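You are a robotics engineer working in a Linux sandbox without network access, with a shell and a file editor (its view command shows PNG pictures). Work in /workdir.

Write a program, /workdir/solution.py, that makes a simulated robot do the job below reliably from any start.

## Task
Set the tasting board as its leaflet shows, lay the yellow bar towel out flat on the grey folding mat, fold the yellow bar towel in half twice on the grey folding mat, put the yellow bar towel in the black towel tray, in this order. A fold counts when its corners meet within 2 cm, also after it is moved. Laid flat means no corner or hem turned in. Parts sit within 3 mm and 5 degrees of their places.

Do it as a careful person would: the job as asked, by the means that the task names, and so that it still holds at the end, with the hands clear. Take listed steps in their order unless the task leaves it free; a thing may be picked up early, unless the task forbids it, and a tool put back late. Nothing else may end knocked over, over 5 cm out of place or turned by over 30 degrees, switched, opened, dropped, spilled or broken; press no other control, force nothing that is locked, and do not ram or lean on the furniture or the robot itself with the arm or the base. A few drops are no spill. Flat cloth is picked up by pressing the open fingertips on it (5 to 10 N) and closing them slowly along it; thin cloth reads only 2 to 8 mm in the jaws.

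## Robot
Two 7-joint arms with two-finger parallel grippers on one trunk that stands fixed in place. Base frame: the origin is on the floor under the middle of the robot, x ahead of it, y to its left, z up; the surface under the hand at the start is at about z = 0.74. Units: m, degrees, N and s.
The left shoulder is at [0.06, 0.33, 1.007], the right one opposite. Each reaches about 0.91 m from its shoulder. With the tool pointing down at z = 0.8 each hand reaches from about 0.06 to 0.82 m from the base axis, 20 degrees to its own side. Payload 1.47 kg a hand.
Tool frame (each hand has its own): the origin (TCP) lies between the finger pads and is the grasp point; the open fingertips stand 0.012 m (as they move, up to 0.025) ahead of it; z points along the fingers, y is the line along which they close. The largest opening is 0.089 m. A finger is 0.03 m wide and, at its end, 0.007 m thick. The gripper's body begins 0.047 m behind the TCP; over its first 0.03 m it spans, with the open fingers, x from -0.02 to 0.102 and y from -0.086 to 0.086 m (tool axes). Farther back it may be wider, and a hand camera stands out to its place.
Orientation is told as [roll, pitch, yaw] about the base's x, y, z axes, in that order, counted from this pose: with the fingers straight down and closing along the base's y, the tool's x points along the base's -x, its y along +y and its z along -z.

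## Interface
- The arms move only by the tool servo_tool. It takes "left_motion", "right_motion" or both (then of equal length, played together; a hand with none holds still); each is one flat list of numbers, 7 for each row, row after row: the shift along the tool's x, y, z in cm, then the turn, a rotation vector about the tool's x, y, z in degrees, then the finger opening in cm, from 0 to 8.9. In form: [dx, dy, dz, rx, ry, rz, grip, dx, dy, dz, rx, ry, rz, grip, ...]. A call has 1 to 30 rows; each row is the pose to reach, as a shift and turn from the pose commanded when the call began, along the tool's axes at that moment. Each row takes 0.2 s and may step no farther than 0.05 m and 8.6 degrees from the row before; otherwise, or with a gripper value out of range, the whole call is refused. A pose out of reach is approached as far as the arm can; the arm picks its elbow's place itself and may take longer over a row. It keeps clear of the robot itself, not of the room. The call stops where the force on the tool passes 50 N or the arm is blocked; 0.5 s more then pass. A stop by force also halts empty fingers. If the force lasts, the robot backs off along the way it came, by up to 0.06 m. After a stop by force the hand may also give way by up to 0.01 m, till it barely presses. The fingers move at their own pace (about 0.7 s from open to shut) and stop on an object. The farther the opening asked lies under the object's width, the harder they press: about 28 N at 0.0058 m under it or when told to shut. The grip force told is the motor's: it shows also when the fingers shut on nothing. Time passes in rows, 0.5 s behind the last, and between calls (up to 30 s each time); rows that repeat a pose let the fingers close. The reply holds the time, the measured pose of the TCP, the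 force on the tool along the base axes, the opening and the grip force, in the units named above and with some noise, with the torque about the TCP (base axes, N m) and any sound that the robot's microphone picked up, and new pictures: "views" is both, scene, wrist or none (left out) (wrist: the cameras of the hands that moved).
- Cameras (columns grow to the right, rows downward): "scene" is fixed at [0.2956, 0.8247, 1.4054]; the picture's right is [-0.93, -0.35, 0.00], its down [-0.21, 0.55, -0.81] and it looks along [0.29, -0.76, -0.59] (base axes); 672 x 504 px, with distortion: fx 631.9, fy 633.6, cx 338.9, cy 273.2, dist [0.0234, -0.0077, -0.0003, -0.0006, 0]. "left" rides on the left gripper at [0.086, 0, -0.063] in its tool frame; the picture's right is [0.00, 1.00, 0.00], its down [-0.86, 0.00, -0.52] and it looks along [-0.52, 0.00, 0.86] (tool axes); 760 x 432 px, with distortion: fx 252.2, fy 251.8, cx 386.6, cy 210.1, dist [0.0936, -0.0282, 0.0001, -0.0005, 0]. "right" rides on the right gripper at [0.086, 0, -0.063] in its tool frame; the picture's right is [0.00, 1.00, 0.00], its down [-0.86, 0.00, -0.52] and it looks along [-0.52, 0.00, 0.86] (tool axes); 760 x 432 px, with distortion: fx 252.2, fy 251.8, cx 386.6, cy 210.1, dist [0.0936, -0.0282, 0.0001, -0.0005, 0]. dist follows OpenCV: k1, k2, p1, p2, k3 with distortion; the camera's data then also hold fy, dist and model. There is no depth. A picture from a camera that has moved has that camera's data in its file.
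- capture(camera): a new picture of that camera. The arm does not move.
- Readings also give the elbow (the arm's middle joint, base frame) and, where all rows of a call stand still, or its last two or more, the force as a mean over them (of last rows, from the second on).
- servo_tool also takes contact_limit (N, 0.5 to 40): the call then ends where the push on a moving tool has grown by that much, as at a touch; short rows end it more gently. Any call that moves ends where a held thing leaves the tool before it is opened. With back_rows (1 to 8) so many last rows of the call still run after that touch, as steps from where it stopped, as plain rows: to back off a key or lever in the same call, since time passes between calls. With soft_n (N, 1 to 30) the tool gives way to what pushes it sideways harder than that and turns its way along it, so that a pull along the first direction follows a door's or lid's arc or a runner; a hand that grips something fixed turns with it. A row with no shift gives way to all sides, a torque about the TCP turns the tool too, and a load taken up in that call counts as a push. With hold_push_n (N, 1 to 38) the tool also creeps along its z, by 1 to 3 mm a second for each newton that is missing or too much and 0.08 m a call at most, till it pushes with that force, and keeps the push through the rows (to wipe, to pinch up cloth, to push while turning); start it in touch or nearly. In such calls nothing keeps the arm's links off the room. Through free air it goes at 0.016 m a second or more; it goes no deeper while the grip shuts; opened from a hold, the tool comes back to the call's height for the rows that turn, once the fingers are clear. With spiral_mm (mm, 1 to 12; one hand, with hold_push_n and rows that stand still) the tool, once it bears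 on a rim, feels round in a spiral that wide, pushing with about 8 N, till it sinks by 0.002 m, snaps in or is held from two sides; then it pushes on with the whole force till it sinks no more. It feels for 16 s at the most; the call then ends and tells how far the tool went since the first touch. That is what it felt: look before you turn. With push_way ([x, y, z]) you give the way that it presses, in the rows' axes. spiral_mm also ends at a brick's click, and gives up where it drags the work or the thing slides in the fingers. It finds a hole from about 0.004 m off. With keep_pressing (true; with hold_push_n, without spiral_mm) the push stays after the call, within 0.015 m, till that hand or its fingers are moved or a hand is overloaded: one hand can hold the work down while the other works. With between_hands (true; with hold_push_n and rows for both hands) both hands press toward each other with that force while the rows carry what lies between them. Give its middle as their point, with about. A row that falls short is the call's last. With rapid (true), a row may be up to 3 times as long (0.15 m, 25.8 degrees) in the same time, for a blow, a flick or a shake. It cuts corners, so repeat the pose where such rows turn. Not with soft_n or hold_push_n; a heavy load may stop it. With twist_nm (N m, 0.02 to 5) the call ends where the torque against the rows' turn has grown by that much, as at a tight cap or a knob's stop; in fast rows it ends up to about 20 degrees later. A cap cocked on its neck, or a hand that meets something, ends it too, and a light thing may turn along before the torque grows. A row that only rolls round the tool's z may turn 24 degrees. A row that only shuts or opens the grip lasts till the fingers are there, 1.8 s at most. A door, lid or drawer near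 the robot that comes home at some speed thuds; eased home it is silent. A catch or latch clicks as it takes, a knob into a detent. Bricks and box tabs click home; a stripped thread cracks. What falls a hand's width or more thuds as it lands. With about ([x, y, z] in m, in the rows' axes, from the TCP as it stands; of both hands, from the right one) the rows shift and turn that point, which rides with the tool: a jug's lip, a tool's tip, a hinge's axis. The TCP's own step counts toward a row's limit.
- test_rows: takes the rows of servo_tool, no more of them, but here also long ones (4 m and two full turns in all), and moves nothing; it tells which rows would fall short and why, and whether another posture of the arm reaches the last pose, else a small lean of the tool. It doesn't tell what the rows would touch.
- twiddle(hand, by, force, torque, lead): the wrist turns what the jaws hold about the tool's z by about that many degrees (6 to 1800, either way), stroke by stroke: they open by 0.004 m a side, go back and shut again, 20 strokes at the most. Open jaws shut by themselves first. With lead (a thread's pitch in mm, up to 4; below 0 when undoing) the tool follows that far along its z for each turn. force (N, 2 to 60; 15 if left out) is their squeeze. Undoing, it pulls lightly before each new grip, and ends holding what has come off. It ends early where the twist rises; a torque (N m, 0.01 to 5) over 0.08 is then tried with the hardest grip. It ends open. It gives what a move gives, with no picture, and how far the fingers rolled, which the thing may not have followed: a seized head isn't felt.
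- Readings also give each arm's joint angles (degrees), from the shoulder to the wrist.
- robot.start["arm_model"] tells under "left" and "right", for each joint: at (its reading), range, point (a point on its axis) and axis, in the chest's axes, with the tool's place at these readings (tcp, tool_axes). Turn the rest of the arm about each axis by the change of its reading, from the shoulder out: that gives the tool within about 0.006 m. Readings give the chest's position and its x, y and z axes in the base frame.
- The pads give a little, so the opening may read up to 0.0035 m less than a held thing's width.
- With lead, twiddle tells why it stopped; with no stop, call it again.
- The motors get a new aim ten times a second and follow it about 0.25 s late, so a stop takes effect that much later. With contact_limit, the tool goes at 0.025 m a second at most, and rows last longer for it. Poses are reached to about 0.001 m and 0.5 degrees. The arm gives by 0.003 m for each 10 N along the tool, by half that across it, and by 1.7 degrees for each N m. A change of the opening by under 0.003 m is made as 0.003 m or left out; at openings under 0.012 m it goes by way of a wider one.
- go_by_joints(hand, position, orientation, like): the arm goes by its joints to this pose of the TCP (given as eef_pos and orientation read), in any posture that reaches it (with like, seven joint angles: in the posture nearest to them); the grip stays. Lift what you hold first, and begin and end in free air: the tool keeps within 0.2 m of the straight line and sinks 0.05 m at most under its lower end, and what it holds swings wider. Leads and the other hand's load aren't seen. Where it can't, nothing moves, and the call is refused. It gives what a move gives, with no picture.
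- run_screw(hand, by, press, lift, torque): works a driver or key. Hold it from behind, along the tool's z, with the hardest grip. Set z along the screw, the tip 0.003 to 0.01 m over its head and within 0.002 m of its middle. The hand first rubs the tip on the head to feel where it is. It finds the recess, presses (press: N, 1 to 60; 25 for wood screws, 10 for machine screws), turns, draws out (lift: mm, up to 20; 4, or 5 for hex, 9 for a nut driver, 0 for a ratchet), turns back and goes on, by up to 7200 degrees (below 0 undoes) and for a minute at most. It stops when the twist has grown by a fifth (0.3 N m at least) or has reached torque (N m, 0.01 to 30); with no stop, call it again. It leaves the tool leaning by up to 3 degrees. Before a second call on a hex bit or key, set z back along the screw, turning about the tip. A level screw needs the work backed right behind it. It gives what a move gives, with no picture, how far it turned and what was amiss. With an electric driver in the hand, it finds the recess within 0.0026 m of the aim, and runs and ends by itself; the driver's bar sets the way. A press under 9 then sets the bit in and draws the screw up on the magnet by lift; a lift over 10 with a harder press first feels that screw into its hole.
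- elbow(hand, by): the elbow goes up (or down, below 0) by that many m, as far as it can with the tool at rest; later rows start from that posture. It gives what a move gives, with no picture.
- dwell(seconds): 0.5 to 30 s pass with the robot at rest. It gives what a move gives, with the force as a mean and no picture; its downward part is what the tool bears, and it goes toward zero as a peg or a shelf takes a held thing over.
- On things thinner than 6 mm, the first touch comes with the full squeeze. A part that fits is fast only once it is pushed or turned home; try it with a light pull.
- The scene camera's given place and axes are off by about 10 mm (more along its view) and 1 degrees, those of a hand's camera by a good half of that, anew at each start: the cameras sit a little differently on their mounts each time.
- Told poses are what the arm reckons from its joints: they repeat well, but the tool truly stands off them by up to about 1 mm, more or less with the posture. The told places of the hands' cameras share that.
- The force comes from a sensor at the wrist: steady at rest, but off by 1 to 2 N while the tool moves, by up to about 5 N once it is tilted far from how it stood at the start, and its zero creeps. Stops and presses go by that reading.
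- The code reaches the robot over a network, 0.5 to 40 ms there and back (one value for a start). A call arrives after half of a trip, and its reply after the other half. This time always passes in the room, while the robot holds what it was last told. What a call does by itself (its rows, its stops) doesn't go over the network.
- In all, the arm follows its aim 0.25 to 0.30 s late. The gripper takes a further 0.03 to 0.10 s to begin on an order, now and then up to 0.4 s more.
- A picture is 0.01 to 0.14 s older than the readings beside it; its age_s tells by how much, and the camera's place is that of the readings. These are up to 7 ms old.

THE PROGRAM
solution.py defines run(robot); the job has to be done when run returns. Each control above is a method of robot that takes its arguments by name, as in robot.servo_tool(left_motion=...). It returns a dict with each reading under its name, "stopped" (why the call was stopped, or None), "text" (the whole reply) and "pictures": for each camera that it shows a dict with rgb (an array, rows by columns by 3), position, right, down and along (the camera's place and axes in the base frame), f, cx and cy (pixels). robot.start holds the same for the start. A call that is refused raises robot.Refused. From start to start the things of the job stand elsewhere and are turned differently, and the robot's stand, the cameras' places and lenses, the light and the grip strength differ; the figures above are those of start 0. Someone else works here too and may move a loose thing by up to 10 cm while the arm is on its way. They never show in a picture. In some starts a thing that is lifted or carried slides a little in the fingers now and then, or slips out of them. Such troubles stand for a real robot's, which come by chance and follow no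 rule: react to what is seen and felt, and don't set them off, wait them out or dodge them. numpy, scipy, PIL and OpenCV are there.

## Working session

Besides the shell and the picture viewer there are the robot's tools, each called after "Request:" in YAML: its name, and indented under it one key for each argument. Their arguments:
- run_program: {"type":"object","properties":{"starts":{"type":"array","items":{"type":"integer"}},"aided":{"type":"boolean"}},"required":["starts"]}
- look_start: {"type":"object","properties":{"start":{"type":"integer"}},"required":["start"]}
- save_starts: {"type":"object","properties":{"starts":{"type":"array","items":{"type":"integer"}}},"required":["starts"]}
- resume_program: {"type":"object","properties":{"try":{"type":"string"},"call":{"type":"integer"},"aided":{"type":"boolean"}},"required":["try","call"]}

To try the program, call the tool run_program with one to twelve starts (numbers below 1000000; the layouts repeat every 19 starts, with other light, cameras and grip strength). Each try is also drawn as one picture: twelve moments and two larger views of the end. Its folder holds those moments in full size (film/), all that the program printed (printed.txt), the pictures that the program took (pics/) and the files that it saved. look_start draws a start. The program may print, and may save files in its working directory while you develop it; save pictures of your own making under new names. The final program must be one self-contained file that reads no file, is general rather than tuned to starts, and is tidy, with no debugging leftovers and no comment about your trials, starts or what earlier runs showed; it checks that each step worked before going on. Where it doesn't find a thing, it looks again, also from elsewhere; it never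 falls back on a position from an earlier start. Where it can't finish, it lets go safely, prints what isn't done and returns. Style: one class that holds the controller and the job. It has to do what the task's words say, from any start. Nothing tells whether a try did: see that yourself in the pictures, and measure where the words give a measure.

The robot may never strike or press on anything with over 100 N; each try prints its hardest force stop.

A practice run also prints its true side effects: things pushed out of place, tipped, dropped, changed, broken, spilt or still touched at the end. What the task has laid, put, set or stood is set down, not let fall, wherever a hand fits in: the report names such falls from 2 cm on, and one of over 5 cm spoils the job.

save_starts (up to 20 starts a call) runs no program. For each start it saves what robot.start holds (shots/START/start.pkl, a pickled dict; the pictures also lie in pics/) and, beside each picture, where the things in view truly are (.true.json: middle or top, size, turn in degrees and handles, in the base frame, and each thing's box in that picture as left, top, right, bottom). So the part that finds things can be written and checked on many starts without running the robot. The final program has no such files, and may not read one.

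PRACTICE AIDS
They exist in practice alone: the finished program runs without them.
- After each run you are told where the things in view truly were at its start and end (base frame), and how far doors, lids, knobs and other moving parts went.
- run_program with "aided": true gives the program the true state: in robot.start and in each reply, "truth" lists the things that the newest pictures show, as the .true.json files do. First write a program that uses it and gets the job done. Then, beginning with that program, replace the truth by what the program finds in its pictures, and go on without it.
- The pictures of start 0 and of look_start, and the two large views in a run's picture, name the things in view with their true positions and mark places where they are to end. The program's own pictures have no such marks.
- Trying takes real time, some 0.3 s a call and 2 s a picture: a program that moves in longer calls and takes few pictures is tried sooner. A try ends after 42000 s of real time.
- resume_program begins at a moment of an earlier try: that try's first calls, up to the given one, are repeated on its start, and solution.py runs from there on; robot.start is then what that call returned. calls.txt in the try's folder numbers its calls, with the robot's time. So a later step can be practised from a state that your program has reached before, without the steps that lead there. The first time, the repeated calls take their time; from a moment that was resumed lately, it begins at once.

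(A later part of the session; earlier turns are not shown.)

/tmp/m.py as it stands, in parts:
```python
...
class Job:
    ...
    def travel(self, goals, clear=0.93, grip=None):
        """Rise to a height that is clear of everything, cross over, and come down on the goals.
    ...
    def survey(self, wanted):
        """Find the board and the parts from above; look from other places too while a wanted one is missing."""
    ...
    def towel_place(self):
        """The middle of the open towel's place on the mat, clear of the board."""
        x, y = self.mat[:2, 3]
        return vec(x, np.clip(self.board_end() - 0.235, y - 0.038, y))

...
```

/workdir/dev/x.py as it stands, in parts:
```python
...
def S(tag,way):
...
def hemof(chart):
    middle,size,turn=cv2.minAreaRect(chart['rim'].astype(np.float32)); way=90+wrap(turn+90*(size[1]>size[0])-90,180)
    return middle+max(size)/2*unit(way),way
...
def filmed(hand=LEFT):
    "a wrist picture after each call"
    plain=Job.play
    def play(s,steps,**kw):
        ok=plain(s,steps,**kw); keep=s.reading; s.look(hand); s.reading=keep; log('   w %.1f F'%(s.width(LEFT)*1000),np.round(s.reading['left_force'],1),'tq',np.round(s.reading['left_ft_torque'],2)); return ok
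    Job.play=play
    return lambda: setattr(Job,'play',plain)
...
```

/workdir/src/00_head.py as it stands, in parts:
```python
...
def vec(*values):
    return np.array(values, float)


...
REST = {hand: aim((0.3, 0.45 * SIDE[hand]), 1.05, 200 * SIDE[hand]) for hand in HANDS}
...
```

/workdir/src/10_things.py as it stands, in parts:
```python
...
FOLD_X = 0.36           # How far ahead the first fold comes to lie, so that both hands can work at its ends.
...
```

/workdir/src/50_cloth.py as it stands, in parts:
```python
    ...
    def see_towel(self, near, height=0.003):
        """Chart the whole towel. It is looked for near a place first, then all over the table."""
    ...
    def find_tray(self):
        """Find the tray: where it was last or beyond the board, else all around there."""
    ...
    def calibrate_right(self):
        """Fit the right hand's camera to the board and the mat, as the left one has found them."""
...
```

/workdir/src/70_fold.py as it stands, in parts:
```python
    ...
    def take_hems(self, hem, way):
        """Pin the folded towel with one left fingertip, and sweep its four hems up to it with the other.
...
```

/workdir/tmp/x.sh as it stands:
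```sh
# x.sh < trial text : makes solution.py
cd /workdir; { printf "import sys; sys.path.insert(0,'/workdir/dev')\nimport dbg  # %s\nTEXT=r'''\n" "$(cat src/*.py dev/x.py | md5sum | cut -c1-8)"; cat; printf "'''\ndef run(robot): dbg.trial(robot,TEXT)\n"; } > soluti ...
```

```bash
cd /workdir && cat dev/dbg.py; cat dev/x.py
```

```text
"Records every call so that a try can be replayed offline."
import pickle, numpy as np, os, glob, traceback, time
np.set_printoptions(precision=3,suppress=True,linewidth=220)
def log(*a):
    with open('log.txt','a') as f: print(*[round(x,3) if isinstance(x,float) else x for x in a],file=f)
class Rec:
    def __init__(s,r):
        s.r=r; s.Refused=r.Refused; s.start=r.start; s.n=0; os.makedirs('rec',exist_ok=True); s.save('start',{},r.start)
    job=None
    def save(s,name,kw,out):
        pickle.dump((name,kw,dict(out)),open('rec/%04d_%s.pkl'%(s.n,name),'wb'))
        if s.job and name=='capture': pickle.dump({k:v for k,v in s.job.__dict__.items() if k not in('robot','reading')},open('rec/state_%04d.pkl'%s.n,'wb'))
        s.n+=1
    def __getattr__(s,name):
        def f(**kw):
            out=getattr(s.r,name)(**kw); s.save(name,kw,out)
            if name=='capture':
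                t=[t for t in out.get('truth') or [] if 'towel' in t['name'] and 'own_corners' in t]
                if t:
                    c=np.array(t[0]['own_corners']); d=[np.linalg.norm(c[a]-c[b]) for a,b in ((0,1),(3,2),(0,3),(1,2),(0,2),(1,3))]
                    t=[str(np.round(c*1000).astype(int).tolist()).replace(' ',''),'top',int(t[0]['top_z']*1000),'open',t[0]['lies_open'],'d',*[int(x*1000) for x in d]]
                log('#%d look'%(s.n-1),kw['camera'],*t)
            elif name=='servo_tool':
                ex=[l for l in out['text'].split('\n') if ':' not in l or len(l)>110]
                if ex and 'as much as was asked' not in ex[0] and 'contact_limit' not in kw: log('#%d !!'%(s.n-1),str(ex)[:300])
            elif name=='test_rows' and 'short' in out['text']: log('#%d test'%(s.n-1),out['text'].replace('\n',' ')[:400])
            return out
        return f
def launch(robot,step=None):
    src=''.join(open(f).read() for f in sorted(glob.glob('/workdir/src/*.py'))); open('main.py','w').write(src)
    g={}; exec(compile(src,'main.py','exec'),g); g['Job'].note=lambda s,*a:log('  t%.0f'%s.reading['time_s'],*a); g['print']=lambda *a:(log('PRINT',*a),print(*a))
    try:
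        r=Rec(robot); j=r.job=g['Job'](r)
        if step: step(j,g)
        else: j.run()
    except Exception as e: log(traceback.format_exc()); print('EXC',repr(e)[:100])
def trial(robot,text):
    "Run the text with src and dev/x.py in its namespace; j is the job."
    def step(j,g):
        g.update(j=j,log=log); exec(compile(open('/workdir/dev/x.py').read(),'x.py','exec'),g); exec(compile(text,'trial','exec'),g)
    launch(robot,step)
# helpers for aided experiments
KNOWN={}
def T(tag='',cam='scene'):
    out=j.robot.r.capture(camera=cam); j.robot.save('capture',{'camera':cam},out)
    for t in out['truth']: KNOWN[t['name']]=t
    t=KNOWN['yellow bar towel']; c=np.array(t['own_corners'])
    d=[norm(c[a]-c[b]) for a,b in ((0,1),(3,2),(0,3),(1,2),(0,2),(1,3))]
    log('#%d %s'%(j.robot.n-1,tag),str(np.round(c*1000).astype(int).tolist()).replace(' ',''),'top',int(t['top_z']*1000),'open',t['lies_open'],'d',*[int(x*1000) for x in d],'w %.1f %.1f'%(j.width(LEFT)*1000,j.width(RIGHT)*1000))
    return c
import glob,os
def pick(first,options):
    "the option for this run, by the number of run folders"
    n=max(int(os.path.basename(d)[:3]) for d in glob.glob('/workdir/runs/[0-9]*'))
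    if not os.path.basename(os.getcwd()).startswith('%03d'%n): n+=1
    P=options[(n-first)%len(options)]; log('P',n,P); return P
import pickle
def restore(run,idx):
    "take over what the job knew at a capture of an earlier try"
    j.__dict__.update(pickle.load(open('/workdir/runs/%s/rec/state_%04d.pkl'%(run,idx),'rb')))
START=int(os.getcwd().split('start')[-1]) if 'start' in os.getcwd() else 0
def quick():
    "to the flat towel, without setting the board"
    j.travel({RIGHT: REST[RIGHT]}); j.survey([]); Job.set_board=lambda s:s.survey([]); j.make_room(); j.find_tray(); j.calibrate_right()

def S(tag,way):
    "top half's offset from the bottom half, along and to the left of a heading; and within halves"
    out=j.robot.r.capture(camera='scene'); j.robot.save('capture',{'camera':'scene'},out)
    for t in out['truth']: KNOWN[t['name']]=t
    c=np.array(KNOWN['yellow bar towel']['own_corners']); m=c.mean(0); R=np.c_[unit(way),unit(way+90)]
    r=(c-m)[:,:2]@R*1000
    tr=KNOWN.get('black towel tray',{}).get('centre',[0,0])
    log('#%d S %s'%(j.robot.n-1,tag),np.round(m*1000).astype(int),'al',np.round(r[:,0]).astype(int),'lat',np.round(r[:,1]).astype(int),'z',np.round((c[:,2]-TABLE)*1000).astype(int),'max',int(norm(c[:,None]-c,axis=2).max()*1000),'w %.1f %.1f'%(j.width(LEFT)*1000,j.width(RIGHT)*1000),'F',np.round(j.reading['left_force'],1),'tray',tr[:2])
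    return r
def Z(tag):
    out=j.robot.r.capture(camera='scene'); j.robot.save('capture',{'camera':'scene'},out)
    c=np.array([t for t in out['truth'] if 'own_corners' in t and 'towel' in t['name']][0]['own_corners'])
    log('#%d Z %s'%(j.robot.n-1,tag),str(np.round((c-(0,0,TABLE))*1000).astype(int).tolist()).replace(' ',''),'d',*[int(norm(c[a]-c[b])*1000) for a,b in ((0,1),(3,2),(0,3),(1,2),(0,2),(1,3))])
    return c
def logged_tow():
    tow=Job.tow
    def towing(s,way,knots):
        plain=Job.sweep
        def sweep(s,ways,**kw):
            (hand,poses),=ways.items()
            for k in range(0,len(poses),20):
                ok=plain(s,{hand:poses[k:k+20]},**{**kw,'rest':1}); S('tow',90)
            return ok
        Job.sweep=sweep
        try: return tow(s,way,knots)
        finally: Job.sweep=plain
    Job.tow=towing
def hemof(chart):
    middle,size,turn=cv2.minAreaRect(chart['rim'].astype(np.float32)); way=90+wrap(turn+90*(size[1]>size[0])-90,180)
    return middle+max(size)/2*unit(way),way
def second():
    chart=j.see_towel(vec(FOLD_X + 0.07, j.towel_place()[1]),.006)
    chart=j.fold(j.fold_across,chart,(BREADTH/2,LENGTH),(BREADTH/2,LENGTH/2)); S('folded',90); return chart
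def filmed(hand=LEFT):
    "a wrist picture after each call"
    plain=Job.play
    def play(s,steps,**kw):
        ok=plain(s,steps,**kw); keep=s.reading; s.look(hand); s.reading=keep; log('   w %.1f F'%(s.width(LEFT)*1000),np.round(s.reading['left_force'],1),'tq',np.round(s.reading['left_ft_torque'],2)); return ok
    Job.play=play
    return lambda: setattr(Job,'play',plain)
def cycle(nip=.06,off=0,roll2=19.5,rise=.007,height=.02,lean0=-5,drag=.015,force=10,thin=0,pull=.03):
    self=j; hem,way=hemof(j.chart(j.look_down(LEFT,vec(FOLD_X + 0.07, j.towel_place()[1]+.03),1.0),.01))
    def fingers(width, up, roll=None):
        width = max(width, 0.005)
        thick = np.interp(width, (0.005, 0.013, 0.03), (0.004, 0.0045, 0.0038))-thin
        if roll: thick=(width+.007)*unit(roll)[1]
        roll = np.degrees(np.arcsin(thick / (width + 0.007)))
        ahead, down = width / 2 * unit(roll)
        point = vec(*hem + (ahead - nip) * unit(way)+off*unit(way-90), TABLE + thick + up - down)
        return tipped(point, way + 90, stretching(LEFT, hem) - roll * unit(way), width)
    span = nip + 0.01
    self.travel({LEFT: fingers(span, 0.08)}, grip=span)
    hem = self.edge(self.see_close(LEFT, 0.008), hem, way + 180)
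    self.go(LEFT, fingers(span, 0.025))
    self.feel(LEFT, fingers(span, -0.02), 2)
    up = self.told[LEFT][2] - fingers(span, 0)[2]
    self.play({LEFT: [(fingers(width, up), width) for width in (span, span, *np.linspace(span, .013, 10),.013)]}, hold_push_n=force)
    if roll2>20: self.go(LEFT,fingers(.013,rise,roll2),rest=1)
    self.play({LEFT: [(fingers(width, rise,roll2), width) for width in (.013, .013, 0, 0, 0)]}); w=j.width(LEFT)
    tool = matrix(self.told[LEFT]); rear = (tool[:3, 3] + tool[:3, 2] * tip_length(0))[:2]+pull*unit(way)
    self.go(LEFT, tipped(vec(*rear,TABLE+.03),way+90,-16*unit(way)), pace=0.008, rest=1)
    def f(width, up, back=0):
        lean = np.interp(width, (0.013, 0.05), (lean0, 20))
        point = vec(*rear + (width / 2 - back) * unit(way), TABLE + up + width / 2 * unit(lean)[1])
        return tipped(point, self.told[LEFT][3], stretching(LEFT, rear) + lean * unit(way), width)
    self.go(LEFT, f(0, height), pace=0.01)
    self.play({LEFT: [(f(width, height), width) for width in (0, *np.linspace(0.013, 0.05, 7), 0.05)]})
    self.feel(LEFT, f(0.05, -.005), 2)
    up = self.told[LEFT][2] - f(0.05, 0)[2]
    self.play(self.steps({LEFT: [f(0.05, up, drag)]}, pace=0.004), hold_push_n=3)
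    self.go(LEFT, self.shifted(LEFT, up=0.08), pace=0.02); S('w%.1f'%(w*1000),90)
FOLDED={466:307,473:305,463:290,465:324,462:294,457:322,461:326,464:329,469:304,451:302}
def stow_test(film=True):
    restore('148_start%d'%START,FOLDED[START])
    chart=j.see_towel(vec(FOLD_X + 0.07, j.towel_place()[1]),.01); hem,way=hemof(chart); S('before',90)
    stop=filmed() if film else lambda:0
    j.take_hems(hem,way); S('nip',90)
    way=j.tow(way,j.course(hem-NIP*unit(way))); S('towed',90); j.set_hems(way); stop(); S('end',90); j.look(LEFT)
def side(tip):
    j.travel({LEFT:aim(tip+(-.04,.04),.81,270,(0,-30))},clear=.86,grip=OPEN); j.look(LEFT)
def pat(tip,inward,depth=.012,force=5,secs=0,to=None):
    yaw=easy_yaw(LEFT,tip)+wrap(inward+90-easy_yaw(LEFT,tip),180)
    def f(d,up): xy=tip+d*unit(inward); return tipped(vec(*xy,TABLE+.004+up),yaw,stretching(LEFT,xy),0)
    j.travel({LEFT:f(depth,.06)},grip=0,clear=.86); j.go(LEFT,f(depth,.03),pace=.02); j.feel(LEFT,f(depth,-.01),2); up=j.told[LEFT][2]-f(depth,0)[2]
    if secs: j.play({LEFT:[(j.told[LEFT],0)]*int(secs*5)},hold_push_n=force)
    if to is not None: j.play(j.steps({LEFT:[f(to,up+.002)]},pace=.005))
    j.go(LEFT,j.shifted(LEFT,up=.07),pace=.02); S('pat %s %s %s up %.1f'%(depth,force,to,up*1000),90)
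def creep(along,across,shift,secs,force):
    chart=j.see_towel(j.tray[:2,3],.012); c=j.quad(chart)[1]; p=beside(c,along,across,0)[:2]
    def f(d,up): xy=p+d*unit(c['long']); return tipped(vec(*xy,TABLE+.004+up),180,stretching(LEFT,xy),0)
    j.travel({LEFT:f(0,.06)},grip=0,clear=.86); j.go(LEFT,f(0,.03),pace=.02); j.feel(LEFT,f(0,-.01),2); up=j.told[LEFT][2]-f(0,0)[2]; S('touch',90)
    for a,b in ((0,.5),(.5,1)):
        j.play({LEFT:[(f(d*shift,up),0) for d in np.linspace(a,b,int(secs*2.5)+1)[1:]]},hold_push_n=force); S('crept',90)
    j.go(LEFT,j.shifted(LEFT,up=.07),pace=.02); S('creep %s up %.1f'%((along,across,shift,secs,force),up*1000),90)
def D(tag):
    out=j.robot.r.capture(camera='scene'); j.robot.save('capture',{'camera':'scene'},out)
    t=[t for t in out['truth'] if 'own_corners' in t and 'towel' in t['name']]
    if t: log('#%d D'%(j.robot.n-1),tag,np.round(np.array(t[0]['own_corners'])*1000).astype(int).tolist(),'top',int(t[0]['top_z']*1000),'hand',np.round(j.pose(LEFT)[:3]*1000))
def blunt(tag=''):
    chart=j.see_towel(j.towel_place()); q=j.quad(chart)
    log('BLUNT',tag,vec(*[c['blunt'] for c in q])*1000,j.misfit(chart,BREADTH,LENGTH)*1000,'tip',q[0]['tip']); return chart,q
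def roll(corner,start=.02,dist=.06,force=3,back=True):
    inward=diagonal(corner); hand=LEFT
    yaw=easy_yaw(hand,corner['tip'])+wrap(inward+90-easy_yaw(hand,corner['tip']),180)
    f=lambda depth,up: tipped(vec(*corner['tip']+depth*unit(inward),TABLE+up),yaw,(0,0))
    j.travel({**REST,hand:f(start-.02,.06)},grip=0); j.go(hand,f(start-.02,.02),pace=.02); j.feel(hand,f(start,-.008),2)
    up=j.told[hand][2]-f(0,0)[2]; D('down')
    j.play(j.steps({hand:[f(start+dist,up)]},pace=.005),hold_push_n=force); D('rolled'); j.look(LEFT)
    if back: j.play(j.steps({hand:[f(start-.005,up)]},pace=.005),hold_push_n=force); D('back')
    j.go(hand,j.shifted(hand,up=.06),pace=.02)
def free(corner,across=True,extra=.025,lift=.05,span=.034,inw=.03):
    inward=diagonal(corner); hand=LEFT; u=unit(inward)
    easy=easy_yaw(hand,corner['tip']); yaw=easy+wrap(inward+(0 if across else 90)-easy,180)
    spot={hand:(corner['tip']+(corner['blunt']+extra)*u,yaw)}
    j.clear_way(hand); j.hover(spot,span); j.gather(spot,span,5); D('pinched')
    p=j.shifted(hand)
    j.go(hand,j.shifted(hand,.01*u,lift),pace=.012,rest=3); D('lifted'); j.look(LEFT)
    j.go(hand,p+(*inw*u,0,0,0,0),pace=.008,rest=1); D('lowered'); j.look(LEFT)
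    j.go(hand,p,pace=.006,rest=1); D('back')
    j.release({hand:None if across else inward+180},span); D('released')
def holding(run,idx,yaws):
    restore(run,idx)
    for h in HANDS: j.told[h]=unmatrix(j.tool(h),yaws[h]); j.grip[h]=0
def rel(mode,up=0,lean=0,span=.04):
    out={h:135*SIDE[h] for h in HANDS}
    if mode=='high':
        j.move({h:[j.shifted(h,up=up)] for h in HANDS},pace=.01,rest=1); j.release(out)
    if mode=='lean':
        def f(h,w):
            return tipped(P0[h]+w/2*vec(*unit(out[h])*unit(lean)[0],unit(lean)[1]),j.told[h][3],lean*unit(out[h]),w)
        P0={h:j.told[h][:3]-(0,0,tip_length(0)-up) for h in HANDS}
        j.move({h:[f(h,0)] for h in HANDS},rest=1)
        j.play({h:[(f(h,w),w) for w in (0,.013,.025,.04,.05,.05,.05)] for h in HANDS}); D('open')
        j.move({h:[j.shifted(h,up=.08)] for h in HANDS},pace=.02)
    if mode=='drag':
        for h in HANDS: j.feel(h,j.shifted(h,up=-.02),2)
        j.work_fingers({h:out[h]+180 for h in HANDS},(0,0,*np.linspace(.013,span,5),span),hold_push_n=3); D('open')
        j.play(j.steps({h:[j.shifted(h,(span-.005)*unit(out[h]))] for h in HANDS},pace=.005),hold_push_n=3); D('back')
        j.move({h:[j.shifted(h,up=.08)] for h in HANDS},pace=.02)
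    D('released')
def rim_set(hem,way,mark=.125,height=.042,film=True):
    knots=j.course(hem-NIP*unit(way))[:-2]; along=unit(90+wrap(heading(j.tray[:2,1])-90,180))
    knots+=[(*j.tray[:2,3]+(.005,0)+m*along,u) for m,u in ((-.02,.045),(mark,height))]
    way=j.tow(way,knots); S('towed',90)
    def f(width, up):
        lean = np.interp(width, (0.013, 0.05), (-5, 20))
        point = vec(*rear + width / 2 * unit(way), TABLE + up + width / 2 * unit(lean)[1])
        return tipped(point, j.told[LEFT][3], stretching(LEFT, rear) + lean * unit(way), width)
    tool = matrix(j.told[LEFT]); rear = (tool[:3, 3] + tool[:3, 2] * tip_length(0))[:2]
    j.go(LEFT,f(0,height),pace=.01)
    j.play({LEFT: [(f(width, height), width) for width in (0, *np.linspace(0.013, 0.05, 5), 0.05)]}); S('open',90); j.look(LEFT)
    j.go(LEFT,j.shifted(LEFT,up=.06),pace=.02); S('up',90); j.look(LEFT)
    chart=j.see_towel(j.tray[:2,3]+(0,.05),.012); middle,size,turn=cv2.minAreaRect(chart['rim'].astype(np.float32)); log('size',vec(*size)*1000,'shift',(j.tray[:2,3]-middle)*1000)
    j.slide(LEFT,vec(*middle),j.tray[:2,3]-middle,4); S('slid',90); j.look(LEFT)
    chart=j.see_towel(j.tray[:2,3],.012); middle,size,turn=cv2.minAreaRect(chart['rim'].astype(np.float32)); log('size',vec(*size)*1000,'shift',(j.tray[:2,3]-middle)*1000)
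def staged():
    "log the corners after each stage of stowing"
    for name in ('take_hems','tow','set_hems'):
        def f(s,*a,plain=getattr(Job,name),name=name):
            try: return plain(s,*a)
            finally: S(name,90)
        setattr(Job,name,f)
```

```bash
cd /workdir && cat src/50_cloth.py
```

```text
    # ------------------------------------------------------------------ seeing the towel

    def chart(self, view, height=0.003):
        """The towel as a view shows it, seen from above: maps of cloth, stripe and what is shown, and its outline."""
        def blur(image, size):
            return cv2.GaussianBlur(image.astype(np.float32), (0, 0), size / CELL)

        things = self.others() + [(BOARD_BULK, self.board)]
        shown = self.level(view, view['free'] & ~self.shadow(view, things, 0), TOWEL_AREA, height, CELL) > 0.99
        x, y = (np.arange(*span, CELL) - middle for span, middle in zip(TOWEL_AREA, self.mat[:2, 3]))
        on_table = np.outer(x > -MAT_HALF[0], y < MAT_TO_END)
        red, green, blue = cv2.split(self.level(view, view['image'], TOWEL_AREA, height, CELL))
        brightest = np.percentile(view['image'], 99.5, (0, 1))
        glare = np.minimum(red / brightest[0], green / brightest[1]) > np.maximum(blue / brightest[2] - 0.03, 0.9)
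        glare &= shown & on_table
        tint = blur(yellowness(red, green, blue), 0.001) * (red > 0.8 * green) * shown
        deepest = np.maximum(ndimage.maximum_filter(blur(tint, 0.003), 21), np.where(glare, 0.06, 0.11))
        yellow = ramp(tint / deepest, 0.25, 0.75)
        core = ndimage.binary_opening(yellow > np.where(glare, 0.3, 0.9), iterations=2)
        near = blur(core, 0.008)
        light = np.minimum(*(colour * near / (blur(colour * core, 0.008) + 1e-3) for colour in (red, green)))
        stripe = ramp(light, 0.8, 0.96) * (1 - yellow) * (near > 0.03) * shown
        labels, count = ndimage.label(ndimage.binary_closing((yellow + stripe > 0.5) | glare, iterations=2))
        inside = ndimage.binary_erosion(labels, iterations=3) & (stripe > 0.8)
        worth = on_table * np.where(y < -MAT_HALF[1], 0.1, 1) * CELL ** 2   # In glare, other cloth looks much the same.
        sizes = np.minimum(*(ndimage.sum(part * worth, labels, range(1, count + 1)) for part in (core, 6 * inside)))
        if not count or sizes.max() < 0.002:
            return None
        cloth = ndimage.binary_fill_holes(labels == sizes.argmax() + 1)
        rim, clear = cloth & ~ndimage.binary_erosion(cloth), ndimage.binary_erosion(shown, iterations=2)
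        return {'cloth': cloth, 'stripe': np.float32(stripe * cloth), 'area': cloth.sum() * CELL ** 2,
                'rim': self.places(rim), 'free rim': self.places(rim & clear), 'middle': self.places(cloth).mean(0),
                'whole': clear[rim].mean() > 0.97}

    @staticmethod
    def places(mask):
        return np.argwhere(mask) * CELL + np.array(TOWEL_AREA)[:, 0]

    def read(self, chart, layer, points):
        """The values of a chart's layer at places on the table."""
        return self.sample(chart[layer], ((points - np.array(TOWEL_AREA)[:, 0]) / CELL)[..., ::-1])

    def corners(self, chart):
        """The towel's own corners that lie open, told from folds by how the stripes end; the surest first.

        Each has its tip, the headings of its long and short hem, and a score.
        """
        def mean(layer, start, end, offsets):
            return np.max([self.read(chart, layer, ends[:, None] + np.linspace((start, v), (end, v), 7) @ axes).mean(1)
                           for v in offsets], 0)

        stripe = cv2.GaussianBlur(chart['stripe'], (0, 0), 1.5)
        slope = (cv2.Sobel(stripe, -1, 0, 1) + 1j * cv2.Sobel(stripe, -1, 1, 0)) ** 2
        grain = np.degrees(np.angle(-ndimage.gaussian_filter(slope, 4)))[stripe > 0.7] / 2
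        longs = np.tile(np.r_[grain, grain + 180], 2)
        shorts = longs + np.repeat((90, -90), len(longs) // 2)
        axes = np.stack([unit(longs).T, unit(shorts).T], 1)
        ends = np.tile(self.places(stripe > 0.7), (4, 1)) - 0.022 * axes[:, 0]
        if not len(ends):
            return []
        scores = np.prod([ramp(mean(layer, *lines), wrong, right) for layer, wrong, right, *lines in CORNER], 0)
        beyond = mean('cloth', -0.016, -0.008, [0, 0.02]), mean('cloth', 0.005, 0.05, [-0.032])
        scores *= 1 - 0.7 * abs(beyond[0] - beyond[1])
        corners = []
        while scores.max() > 0.2:
            i = scores.argmax()
            near = norm(ends - ends[i], axis=1) < 0.03
            alike = near & (scores > 0.8 * scores[i]) & ((axes * axes[i]).sum((1, 2)) > 1.8)
            tip = ends[alike].mean(0) - 0.0145 * axes[i, 1]
            on_top = min(beyond[0][i], beyond[1][i]) > 0.5
            corners.append({'tip': tip if on_top else self.tip(chart, tip, (longs[i] + shorts[i]) / 2, 0.025),
                            'long': longs[i], 'short': shorts[i], 'score': scores[i], 'on top': on_top})
            scores[near] = 0
        return corners

    @staticmethod
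    def tip(chart, near, inward, radius):
        """The point of the outline near a place that stands out farthest against a heading."""
        rim = chart['rim'][norm(chart['rim'] - near, axis=1) < radius]
        if not len(rim):
            return near
        depth = rim @ unit(inward)
        return rim[depth < depth.min() + 0.002].mean(0) - 0.002 * unit(inward)

    @staticmethod
    def edge(chart, near, inward, rim='free rim'):
        """Where the outline crosses a heading within 3 cm of a place."""
        depth, aside = ((chart[rim] - near) @ unit(way) for way in (inward, inward + 90))
        depth = depth[(abs(depth) < 0.03) & (abs(aside) < 0.015)]
        if len(depth) < 4:
            raise RuntimeError('the towel is not where it was')
        return near + (np.median(depth) - CELL / 2) * unit(inward)

    def end(self, chart, corner, inset):
        """The point of the short edge at a corner that lies that far from the long hem."""
        along = 0.03 * unit(corner['long'])
        hem = self.edge(chart, corner['tip'] + along, corner['short'])
        return self.edge(chart, hem - along + inset * unit(corner['short']), corner['long'], 'rim')

    def peak(self, chart, inward):
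        """The outline's foremost point against a heading, as a corner, with how much blunter than square it is."""
        tip = self.tip(chart, chart['middle'], inward, 1)
        depth, aside = ((chart['rim'] - tip) @ unit(way) for way in (inward, inward + 90))
        blunt = max(np.ptp(aside[depth < 0.01]) / 2 - 0.01, np.ptp(aside[depth < 0.02]) / 2 - 0.024)
        return {'tip': tip, 'long': inward + 45, 'short': inward - 45, 'blunt': blunt,
                'score': ramp(blunt, 0.06, 0), 'on top': False}

    def quad(self, chart):
        """The four corners of the outline: near left, far left, far right, near right."""
        turn = wrap(cv2.minAreaRect(chart['rim'].astype(np.float32))[2], 90)
        corners = [self.peak(chart, turn + inward) for inward in (-45, -135, 135, 45)]
        for i, corner in enumerate(corners):
            sides = sorted((corners[k]['tip'] - corner['tip'] for k in (i - 1, i - 3)), key=norm)
            corner.update(short=heading(sides[0]), long=heading(sides[1]), score=max(corner['score'], 0.6))
        return corners

    def was_laid(self, corner, slack):
        """Whether a hand has last let go of a corner near this one."""
        return any(norm(corner['tip'] - tip) < slack for tip in self.laid_corners)

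    def likely_corners(self, chart):
        """The corners that show as such, and the points of the outline, which may be corners that are rolled up."""
        if min(abs(self.misfit(chart, *sides)).max() for sides in ((BREADTH, LENGTH), (LENGTH, BREADTH))) < 0.05:
            return self.quad(chart)
        corners = [{**corner, 'score': corner['score'] ** (4 if corner['on top'] else 0.6)}
                   for corner in self.corners(chart)]
        corners = [corner for corner in corners if corner['score'] > 0.66]
        for peak in sorted((self.peak(chart, inward) for inward in range(0, 360, 10)), key=lambda peak: peak['blunt']):
            if all(norm(peak['tip'] - corner['tip']) > 0.05 for corner in corners):
                peak['score'] *= 0.9 if self.was_laid(peak, 0.045) else 0.4
                corners += [peak, {**peak, 'long': peak['short'], 'short': peak['long']}]
        return corners

    def misfit(self, chart, breadth, length):
        """How far the outline's sides and area are from those of a rectangle that lies across the robot's front."""
        tips = np.array([corner['tip'] for corner in self.quad(chart)])
        sides = norm(tips - np.roll(tips, -1, 0), axis=1)
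        bulge = (chart['area'] - cv2.contourArea(tips.astype(np.float32))) / length
        return np.r_[sides - (breadth, length, breadth, length), bulge]

    def see_close(self, hand, height=0.003):
        """Chart what the hand's camera shows of the towel."""
        chart = self.chart(self.look(hand), height)
        if chart is None:
            raise RuntimeError('the towel is not where it was')
        return chart

    def look_down(self, hand, xy, height=1.1):
        """A view from above of a place, with the other hand out of the way."""
        offset = xy - (0.1, 0) - SHOULDER[hand]
        over = aim(SHOULDER[hand] + offset * min(1, 0.68 / norm(offset)), height, 180 * SIDE[hand], (25, 0))
        self.travel({**REST, hand: over}, grip=OPEN)
        return self.look(hand)

    def see_towel(self, near, height=0.003):
        """Chart the whole towel. It is looked for near a place first, then all over the table."""
        for place in (near, *(self.mat[:2, 3] + shift for shift in ((0.2, 0), (0, 0), (0.15, -0.25), (0.15, 0.3)))):
            for _ in range(3):
                view = self.look_down(RIGHT if place[1] < 0.1 else LEFT, place)
                if not self.fit_board([view], slide=4):
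                    self.note('board moved?')
                    self.survey([])
                chart = self.chart(view, height)
                if chart is None:
                    break
                if chart['whole'] or norm(chart['middle'] - place) < 0.03:
                    return chart
                place = chart['middle']
        raise RuntimeError('cannot find the towel')

    def find_tray(self):
        """Find the tray: where it was last or beyond the board, else all around there."""
        near = self.board[:2, 3] + (0.2, 0.05) if self.tray is None else self.tray[:2, 3]
        for shift in ((0, 0), (0, 0.12), (0, -0.12), (-0.1, 0.25), (0.1, -0.25)):
            pose = self.find_flat([self.look_down(LEFT, near + shift)], TRAY, 0.3)
            if pose is not None:
                self.tray = pose
                return
        raise RuntimeError('cannot find the tray')

    def calibrate_right(self):
        """Fit the right hand's camera to the board and the mat, as the left one has found them."""
        views = []
        for *shift, yaw, lean in ((0.1, 0.06, -90, 0), (0.08, -0.05, -180, 20),
                                  (0.12, 0.14, -180, 25), (0.1, -0.08, -270, 0)):
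            self.travel({**REST, RIGHT: aim(self.mat[:2, 3] + shift, 1.07, yaw, (lean, 0))}, grip=OPEN)
            views.append(self.look(RIGHT))
        lines = [carry(pose, line) for shape, pose in ((BOARD, self.board), (MAT, self.mat)) for line in shape['lines']]
        self.calibrate(views, {'solids': [], 'step': 0.006, 'lines': lines}, np.eye(4), np.zeros(6))
```

```bash
cd /workdir && sh tmp/x.sh <<'E'
j.travel(REST); j.survey([]); j.find_tray(); j.calibrate_right()
chart=j.see_towel(vec(FOLD_X + 0.07, j.towel_place()[1]),.01); S('before',90)
for k in range(3):
    hem,way=hemof(chart)
    stop=filmed()
    try: j.take_hems(hem,way); S('nip',90); break
    except RuntimeError as e: log(e); S('refused',90)
    stop()
    chart=j.see_towel(vec(FOLD_X + 0.07, j.towel_place()[1]),.01)
E
```

```text
(no output)
```

Request:
resume_program:
  try: "188_start551"
  call: 363
  aided: true

```text
start 551: the program ran to its end; ended at 815 s after 61 calls; force stops 0; side effects: none; picture: runs/189_start551/film.png
truly, at the start (base frame, m): tasting board middle [0.52, 0.165, 0.752], turned -94.0 degrees; orange tasting cup middle [0.397, 0.114, 0.766], turned 87.0 degrees; orange name sign middle [0.336, 0.132, 0.78], turned -95.0 degrees; green tasting cup middle [0.402, 0.278, 0.766], turned 32.0 degrees; green name sign middle [0.297, 0.345, 0.78], turned 101.0 degrees; purple tasting cup middle [0.405, 0.195, 0.766], turned 90.0 degrees; purple name sign middle [0.54, 0.342, 0.78], turned 102.0 degrees; cocoa shaker middle [0.329, 0.018, 0.769], turned 163.0 degrees; yellow bar towel middle [0.714, -0.174, 0.745], its own corners [[0.669, 0.013, 0.741], [0.736, -0.127, 0.743], [0.731, -0.258, 0.744], [0.666, -0.054, 0.742]], 44% lying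 open; grey folding mat top [0.47, -0.25, 0.74], turned 90.0 degrees; black towel tray inside top [0.72, 0.205, 0.744], turned 90.0 degrees; black towel tray middle [0.72, 0.205, 0.752], turned -90.0 degrees
truly, at the end (base frame, m): tasting board middle [0.52, 0.165, 0.752], turned -94.0 degrees; orange tasting cup middle [0.508, 0.255, 0.778], turned 43.0 degrees; orange name sign middle [0.564, 0.25, 0.789], turned -95.0 degrees; green tasting cup middle [0.504, 0.188, 0.778], turned -13.0 degrees; green name sign middle [0.559, 0.184, 0.789], turned 86.0 degrees; purple tasting cup middle [0.498, 0.123, 0.778], turned 12.0 degrees; purple name sign middle [0.554, 0.118, 0.789], turned 86.0 degrees; cocoa shaker middle [0.54, 0.057, 0.781], turned 74.0 degrees; yellow bar towel middle [0.43, -0.241, 0.746], its own corners [[0.487, -0.139, 0.75], [0.484, -0.14, 0.748], [0.488, -0.146, 0.743], [0.488, -0.144, 0.741]], 26% lying open; grey folding mat top [0.47, -0.25, 0.74], turned 90.0 degrees; black towel tray inside top [0.72, 0.205, 0.744], turned 90.0 degrees; black towel tray middle [0.72, 0.205, 0.752], turned -90.0 degrees; orange t-shirt middle [0.46, -0.655, 0.749], its own corners (two of the hem, then the upper outer ends) [[0.488, -0.639, 0.748], [0.566, -0.561, 0.755], [0.54, -0.879, 0.741], [0.561, -0.588, 0.748]], the middle of its top edge [0.584, -0.624, 0.742], 46% lying open
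EXC RuntimeError('cannot find the board or the mat')
```

```bash
cd /workdir && cp tmp/final_v3.py solution.py; cut -c1-200 runs/189*/log.txt | grep -v " look "; grep " look " runs/189*/log.txt | cut -c1-16 | tr '\n' ' '
```

```text
  t728 calibrate 0.558 [-1.892 -4.253 -8.516  6.647  1.673  2.532]
  t756 calibrate 0.565 [-1.648 -4.347 -9.222  6.652  1.853  2.313]
  t786 calibrate 0.552 [-0.906 -3.585 -7.837  6.308  1.917  2.443]
  t815 calibrate 0.547 [-2.333 -3.95  -7.047  6.515  1.558  2.238]
Traceback (most recent call last):
  File "/workdir/dev/dbg.py", line 34, in launch
    if step: step(j,g)
             ~~~~^^^^^
  File "/workdir/dev/dbg.py", line 40, in step
    g.update(j=j,log=log); exec(compile(open('/workdir/dev/x.py').read(),'x.py','exec'),g); exec(compile(text,'trial','exec'),g)
                                                                                            ~~~~^^^^^^^^^^^^^^^^^^^^^^^^^^^^^^^^
  File "trial", line 2, in <module>
  File "main.py", line 814, in survey
    raise RuntimeError(f'cannot find the {missing[0]}')
RuntimeError: cannot find the board or the mat

#3 look left [[4 #6 look left [[4 #8 look left [[4 #10 look left [[ #12 look left [[ #14 look left [[ #16 look left [[ #19 look left [[ #21 look left [[ #23 look left [[ #25 look left [[ #27 look left [[ #29 look left [[ #31 look left [[ #33 look left [[ #36 look left [[ #38 look left [[ #40 look left [[ #42 look left [[ #44 look left [[ #46 look left [[ #49 look left [[ #51 look left [[ #53 look left [[ #55 look left [[ #57 look left [[ #59 look left [[ #61 look left [[ 
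```

```bash
cd /workdir && sed -n '95,400p' src/30_see.py
```

```text
    def match(self, view, edges, free, reach, slide):
        """For each piece of edge the nearest edge in the picture: its pixel, normal and weight."""
        start, end = self.project(view, edges).transpose(1, 0, 2)
        middle, along = (start + end) / 2, end - start
        normal = along[:, ::-1] * (1, -1) / (norm(along, axis=1, keepdims=True) + 1e-9)
        shown = (self.sample(free, middle) > 0.99) & (norm(along, axis=1) > 0.5)
        shown &= ((middle > 4) & (middle < vec(*free.shape[::-1]) - 5)).all(1)
        if slide and shown.any():
            shifts = np.array(list(itertools.product(range(-slide, slide + 1), repeat=2)))
            spots = middle[shown] + shifts[:, None]
            step = self.sample(view['image'], spots + normal[shown]) - self.sample(view['image'], spots - normal[shown])
            middle = middle + shifts[np.minimum(norm(step, axis=-1), 40).mean(1).argmax()]
        offsets = np.arange(-reach - 1, reach + 1.01, 0.5)
        profile = self.sample(view['image'], middle[:, None] + normal[:, None] * offsets[:, None])
        slope = norm(profile[:, 2:] - profile[:, :-2], axis=-1)
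        before, here, after, offsets = slope[:, :-2], slope[:, 1:-1], slope[:, 2:], offsets[2:-2]
        peak = (here >= before) & (here >= after)
        best = np.arange(len(here)), (np.minimum(here, 30) * peak * np.exp(-(offsets / reach) ** 2)).argmax(1)
        bend = np.minimum(before[best] - 2 * here[best] + after[best], -1e-3)
        offset = offsets[best[1]] + 0.25 * (before[best] - after[best]) / bend * peak[best]
        weight = ramp(here[best], 3, 12) * peak[best]
        return (middle + normal * offset[:, None])[shown], normal[shown], weight[shown], shown

    def fit(self, views, shape, pose, slack, reaches=(4, 3, 2, 2, 1.5), slide=0, hiders=(), calibrate=False):
        """Move a shape till its edges lie on those in the views.

        slack tells how far it may go along and about its own axes (m, degrees). With calibrate, the
        camera's mount is fitted too. Returns the pose and the share of its edges that were found,
        counted in the direction that has fewest.
        """
        def moved(x):
            step = np.eye(4)
            step[:3, :3], step[:3, 3] = cv2.Rodrigues(np.radians(x[3:6]))[0], x[:3]
            return pose @ step

        def misfit(x):
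            return np.concatenate([((self.project(view, carry(moved(x), points), x[6:]) - found) * normal).sum(1)
                                   for view, points, found, normal, _ in matches])

        camera = views[0]['camera']
        frees = [view['free'] & ~self.shadow(view, hiders) for view in views]
        scale = np.r_[slack, np.full(6, 0.01 * calibrate)]
        loose = np.flatnonzero(scale)
        x = np.r_[np.zeros(6), self.mount[camera]]
        for stage, reach in enumerate(reaches):
            matches = []
            for view, free in zip(views, frees):
                edges = self.outline(view, shape, moved(x))
                *found, shown = self.match(view, carry(moved(x), edges), free, reach, slide * (stage == 0))
                matches.append((view, edges[shown].mean(1), *found))
            weight = np.concatenate([m[-1] for m in matches])
            if weight.sum() < 8:
                return pose, 0.0
            for turn in range(3):
                error = misfit(x)
                trust = weight if slide and stage == turn == 0 else weight / (1 + (3 * error / reach) ** 2)
                slopes = np.stack([(misfit(x + 1e-3 * scale * (np.arange(12) == i)) - error) * 1e3 for i in loose], 1)
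                x[loose] -= scale[loose] * np.linalg.solve(
                    slopes.T * trust @ slopes + np.eye(len(loose)),
                    slopes.T * trust @ error + x[loose] / scale[loose])
            self.mount[camera] = x[6:].copy()
        normals = np.concatenate([m[3] for m in matches])
        found = normals.T * (weight * ramp(abs(misfit(x)), 1.2, 0.6)) @ normals
        return moved(x), float(np.linalg.eigvals(np.linalg.solve(normals.T @ normals + np.eye(2), found)).real.min())

    def level(self, view, image, area, height, cell):
        """An image of a view as it falls on a level plane; rows go along x, columns along y."""
        xs, ys = (np.arange(low, high, cell) for low, high in area)
        points = np.stack(np.broadcast_arrays(xs[:, None], ys[None], TABLE + height), -1)
        return self.sample(image, self.project(view, points))

    def candidates(self, views, shape, colour, count):
        """The likeliest poses of a thing on the table, by the clues that all views share."""
        area, cell = shape['area'], shape['cell']
        layers = []
        for kind, _, points in shape['clues']:
            seen, shown = (sum(self.level(view, image(view), area, points[0, 2], cell) for view in views)
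                           for image in (lambda v: v[colour if kind == 'own' else kind] * v['free'],
                                         lambda v: v['free']))
            layers.append(seen / np.maximum(shown, min(3, len(views))))
        scores = []
        for turn in shape['turns']:
            score = 0
            for layer, (_, weight, points) in zip(layers, shape['clues']):
                cells = np.round(carry(frame((0, 0), turn), points)[:, :2] / cell).astype(int)
                half = abs(cells).max()
                kernel = np.zeros((2 * half + 1,) * 2, np.float32)
                np.add.at(kernel, tuple((cells + half).T), weight / len(points))
                score = score + cv2.filter2D(layer, -1, kernel)
            scores.append(score)
        best = np.max(scores, 0)
        peaks = np.argwhere((best == ndimage.maximum_filter(best, 11)) & (best > 0.1))
        peaks = sorted(map(tuple, peaks), key=lambda peak: -best[peak])[:count]
        return [(frame(np.array(area)[:, 0] + cell * vec(*peak),
                       shape['turns'][np.argmax([score[peak] for score in scores])]), best[peak])
                for peak in peaks]

    def search(self, views, name, area):
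        """Find a part in whatever pose it rests: a swarm of poses drifts toward those that suit its clues.

        Returns the pose and the share of its edges that were found.
        """
        def own(view):
            """Where the part's colour shows, and the glare that borders on it. The board's own glare is left out."""
            glare = ndimage.binary_dilation(view['glare']) & ~self.shadow(view, [(BOARD_BULK, self.board)])
            return np.maximum(view[colour], ndimage.binary_propagation(view[colour] > 0.5, mask=glare) & view['glare'])

        def amount(kind, points):
            seen = sum(self.sample(layer, self.project(view, points)) for view, layer in zip(views, layers[kind]))
            return seen[..., 0] / np.maximum(seen[..., 1], 2)

        def rate(axes, feet):
            lowest = (np.vstack(shape['solids']) @ axes[:, 2].T + feet[:, 2]).min(0) - TABLE
            score = sum(weight * amount(kind, feet[:, None] + points @ axes.transpose(0, 2, 1)).mean(1)
                        for kind, weight, points in shape['body'])
            return score - 30 * np.maximum(abs(lowest - 0.01) - 0.011, 0) - 0.3 * (axes[:, 2, 2] < -0.8)

        def swarm(places):
            turns = Rotation.from_quat(self.dice.normal(size=(len(places), 4)))
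            for spread in np.geomspace(1, 0.06, 14):
                kept = np.repeat(np.argsort(-rate(turns.as_matrix(), places - turns.apply(middle)))[:150], 8)
                noise = self.dice.normal(0, spread, (len(kept), 6))
                noise[::8] = 0
                places = places[kept] + 0.008 * noise[:, :3]
                turns = turns[kept] * Rotation.from_rotvec(0.4 * noise[:, 3:])
            return places[0], turns[0]

        def settle(place, turn, slide=0):
            pose = np.eye(4)
            pose[:3, :3], pose[:3, 3] = turn.as_matrix(), place - turn.apply(middle)
            for slide in sorted({slide, 0}, reverse=True):
                pose, share = self.fit(views, {**shape, 'lines': []}, pose, slack, slide=slide, hiders=others)
            return rate(pose[None, :3, :3], pose[None, :3, 3])[0] * share, pose, share

        shape, colour, _ = PARTS[name]
        middle, slack = vec(0, 0, shape['height'] / 2), (0.003, 0.003, 0.003, 5, 5, 5 * (shape is SIGN))
        others = self.others(name)
        frees = [view['free'] & ~self.shadow(view, others, 0) for view in views]
        layers = {kind: [np.dstack([(own(view) if kind == 'own' else view[kind]) * free, free])
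                         for view, free in zip(views, frees)] for kind, _, _ in shape['body']}
        main = shape['body'][0][0]
        places = self.dice.uniform(*np.array([*area, (TABLE + 0.004, TABLE + 0.05)]).T, (300, 300, 3))
        around = np.mean([amount(main, places + (*0.04 * unit(way), 0)) for way in range(0, 360, 90)], 0)
        places = places.reshape(-1, 3)[np.argsort((around - amount(main, places)).ravel())[:400]]
        found = []
        for _ in range(8):
            near = places[norm(places - places[0], axis=1) < 0.04]
            found.append(settle(*swarm(near[self.dice.integers(len(near), size=3000)])))
            places = places[np.argsort(norm(places - places[0], axis=1) < 0.015, kind='stable')]
        # The clues hardly tell which way a squat part lies; its edges do.
        xy = carry(max(found, key=lambda entry: entry[0])[1], middle)[:2]
        found += [settle(vec(*xy, TABLE + shape['width'] / 2), Rotation.from_euler('xz', (90, way), degrees=True), 7)
                  for way in range(0, 360, 24)]
        return max(found, key=lambda entry: entry[0])[1:]

    def find_flat(self, views, shape, least):
        """The pose of the mat or the tray, or None if less than that share of its edges shows."""
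        for pose, _ in self.candidates(views, shape, None, 3):
            pose, share = self.fit(views, shape, pose, (0.01, 0.01, 0, 0, 0, 3), hiders=self.others())
            if share > least:
                return pose
        return None

    def calibrate(self, views, shape, pose, slack):
        """Fit a camera's mount along with a shape, from several beginnings. Returns the pose and its share."""
        camera, fits = views[0]['camera'], []
        for first in (12, 5):
            self.mount[camera], moved = np.zeros(6), pose
            for slide in (first, 6, 3):
                moved, share = self.fit(views, shape, moved, slack, slide=slide, hiders=self.others(), calibrate=True)
                fits.append((moved, share, self.mount[camera]))
        pose, share, self.mount[camera] = max(fits, key=lambda fit: fit[1])
        self.note('calibrate', share, self.mount[camera] * 1000)
        return pose, share
```

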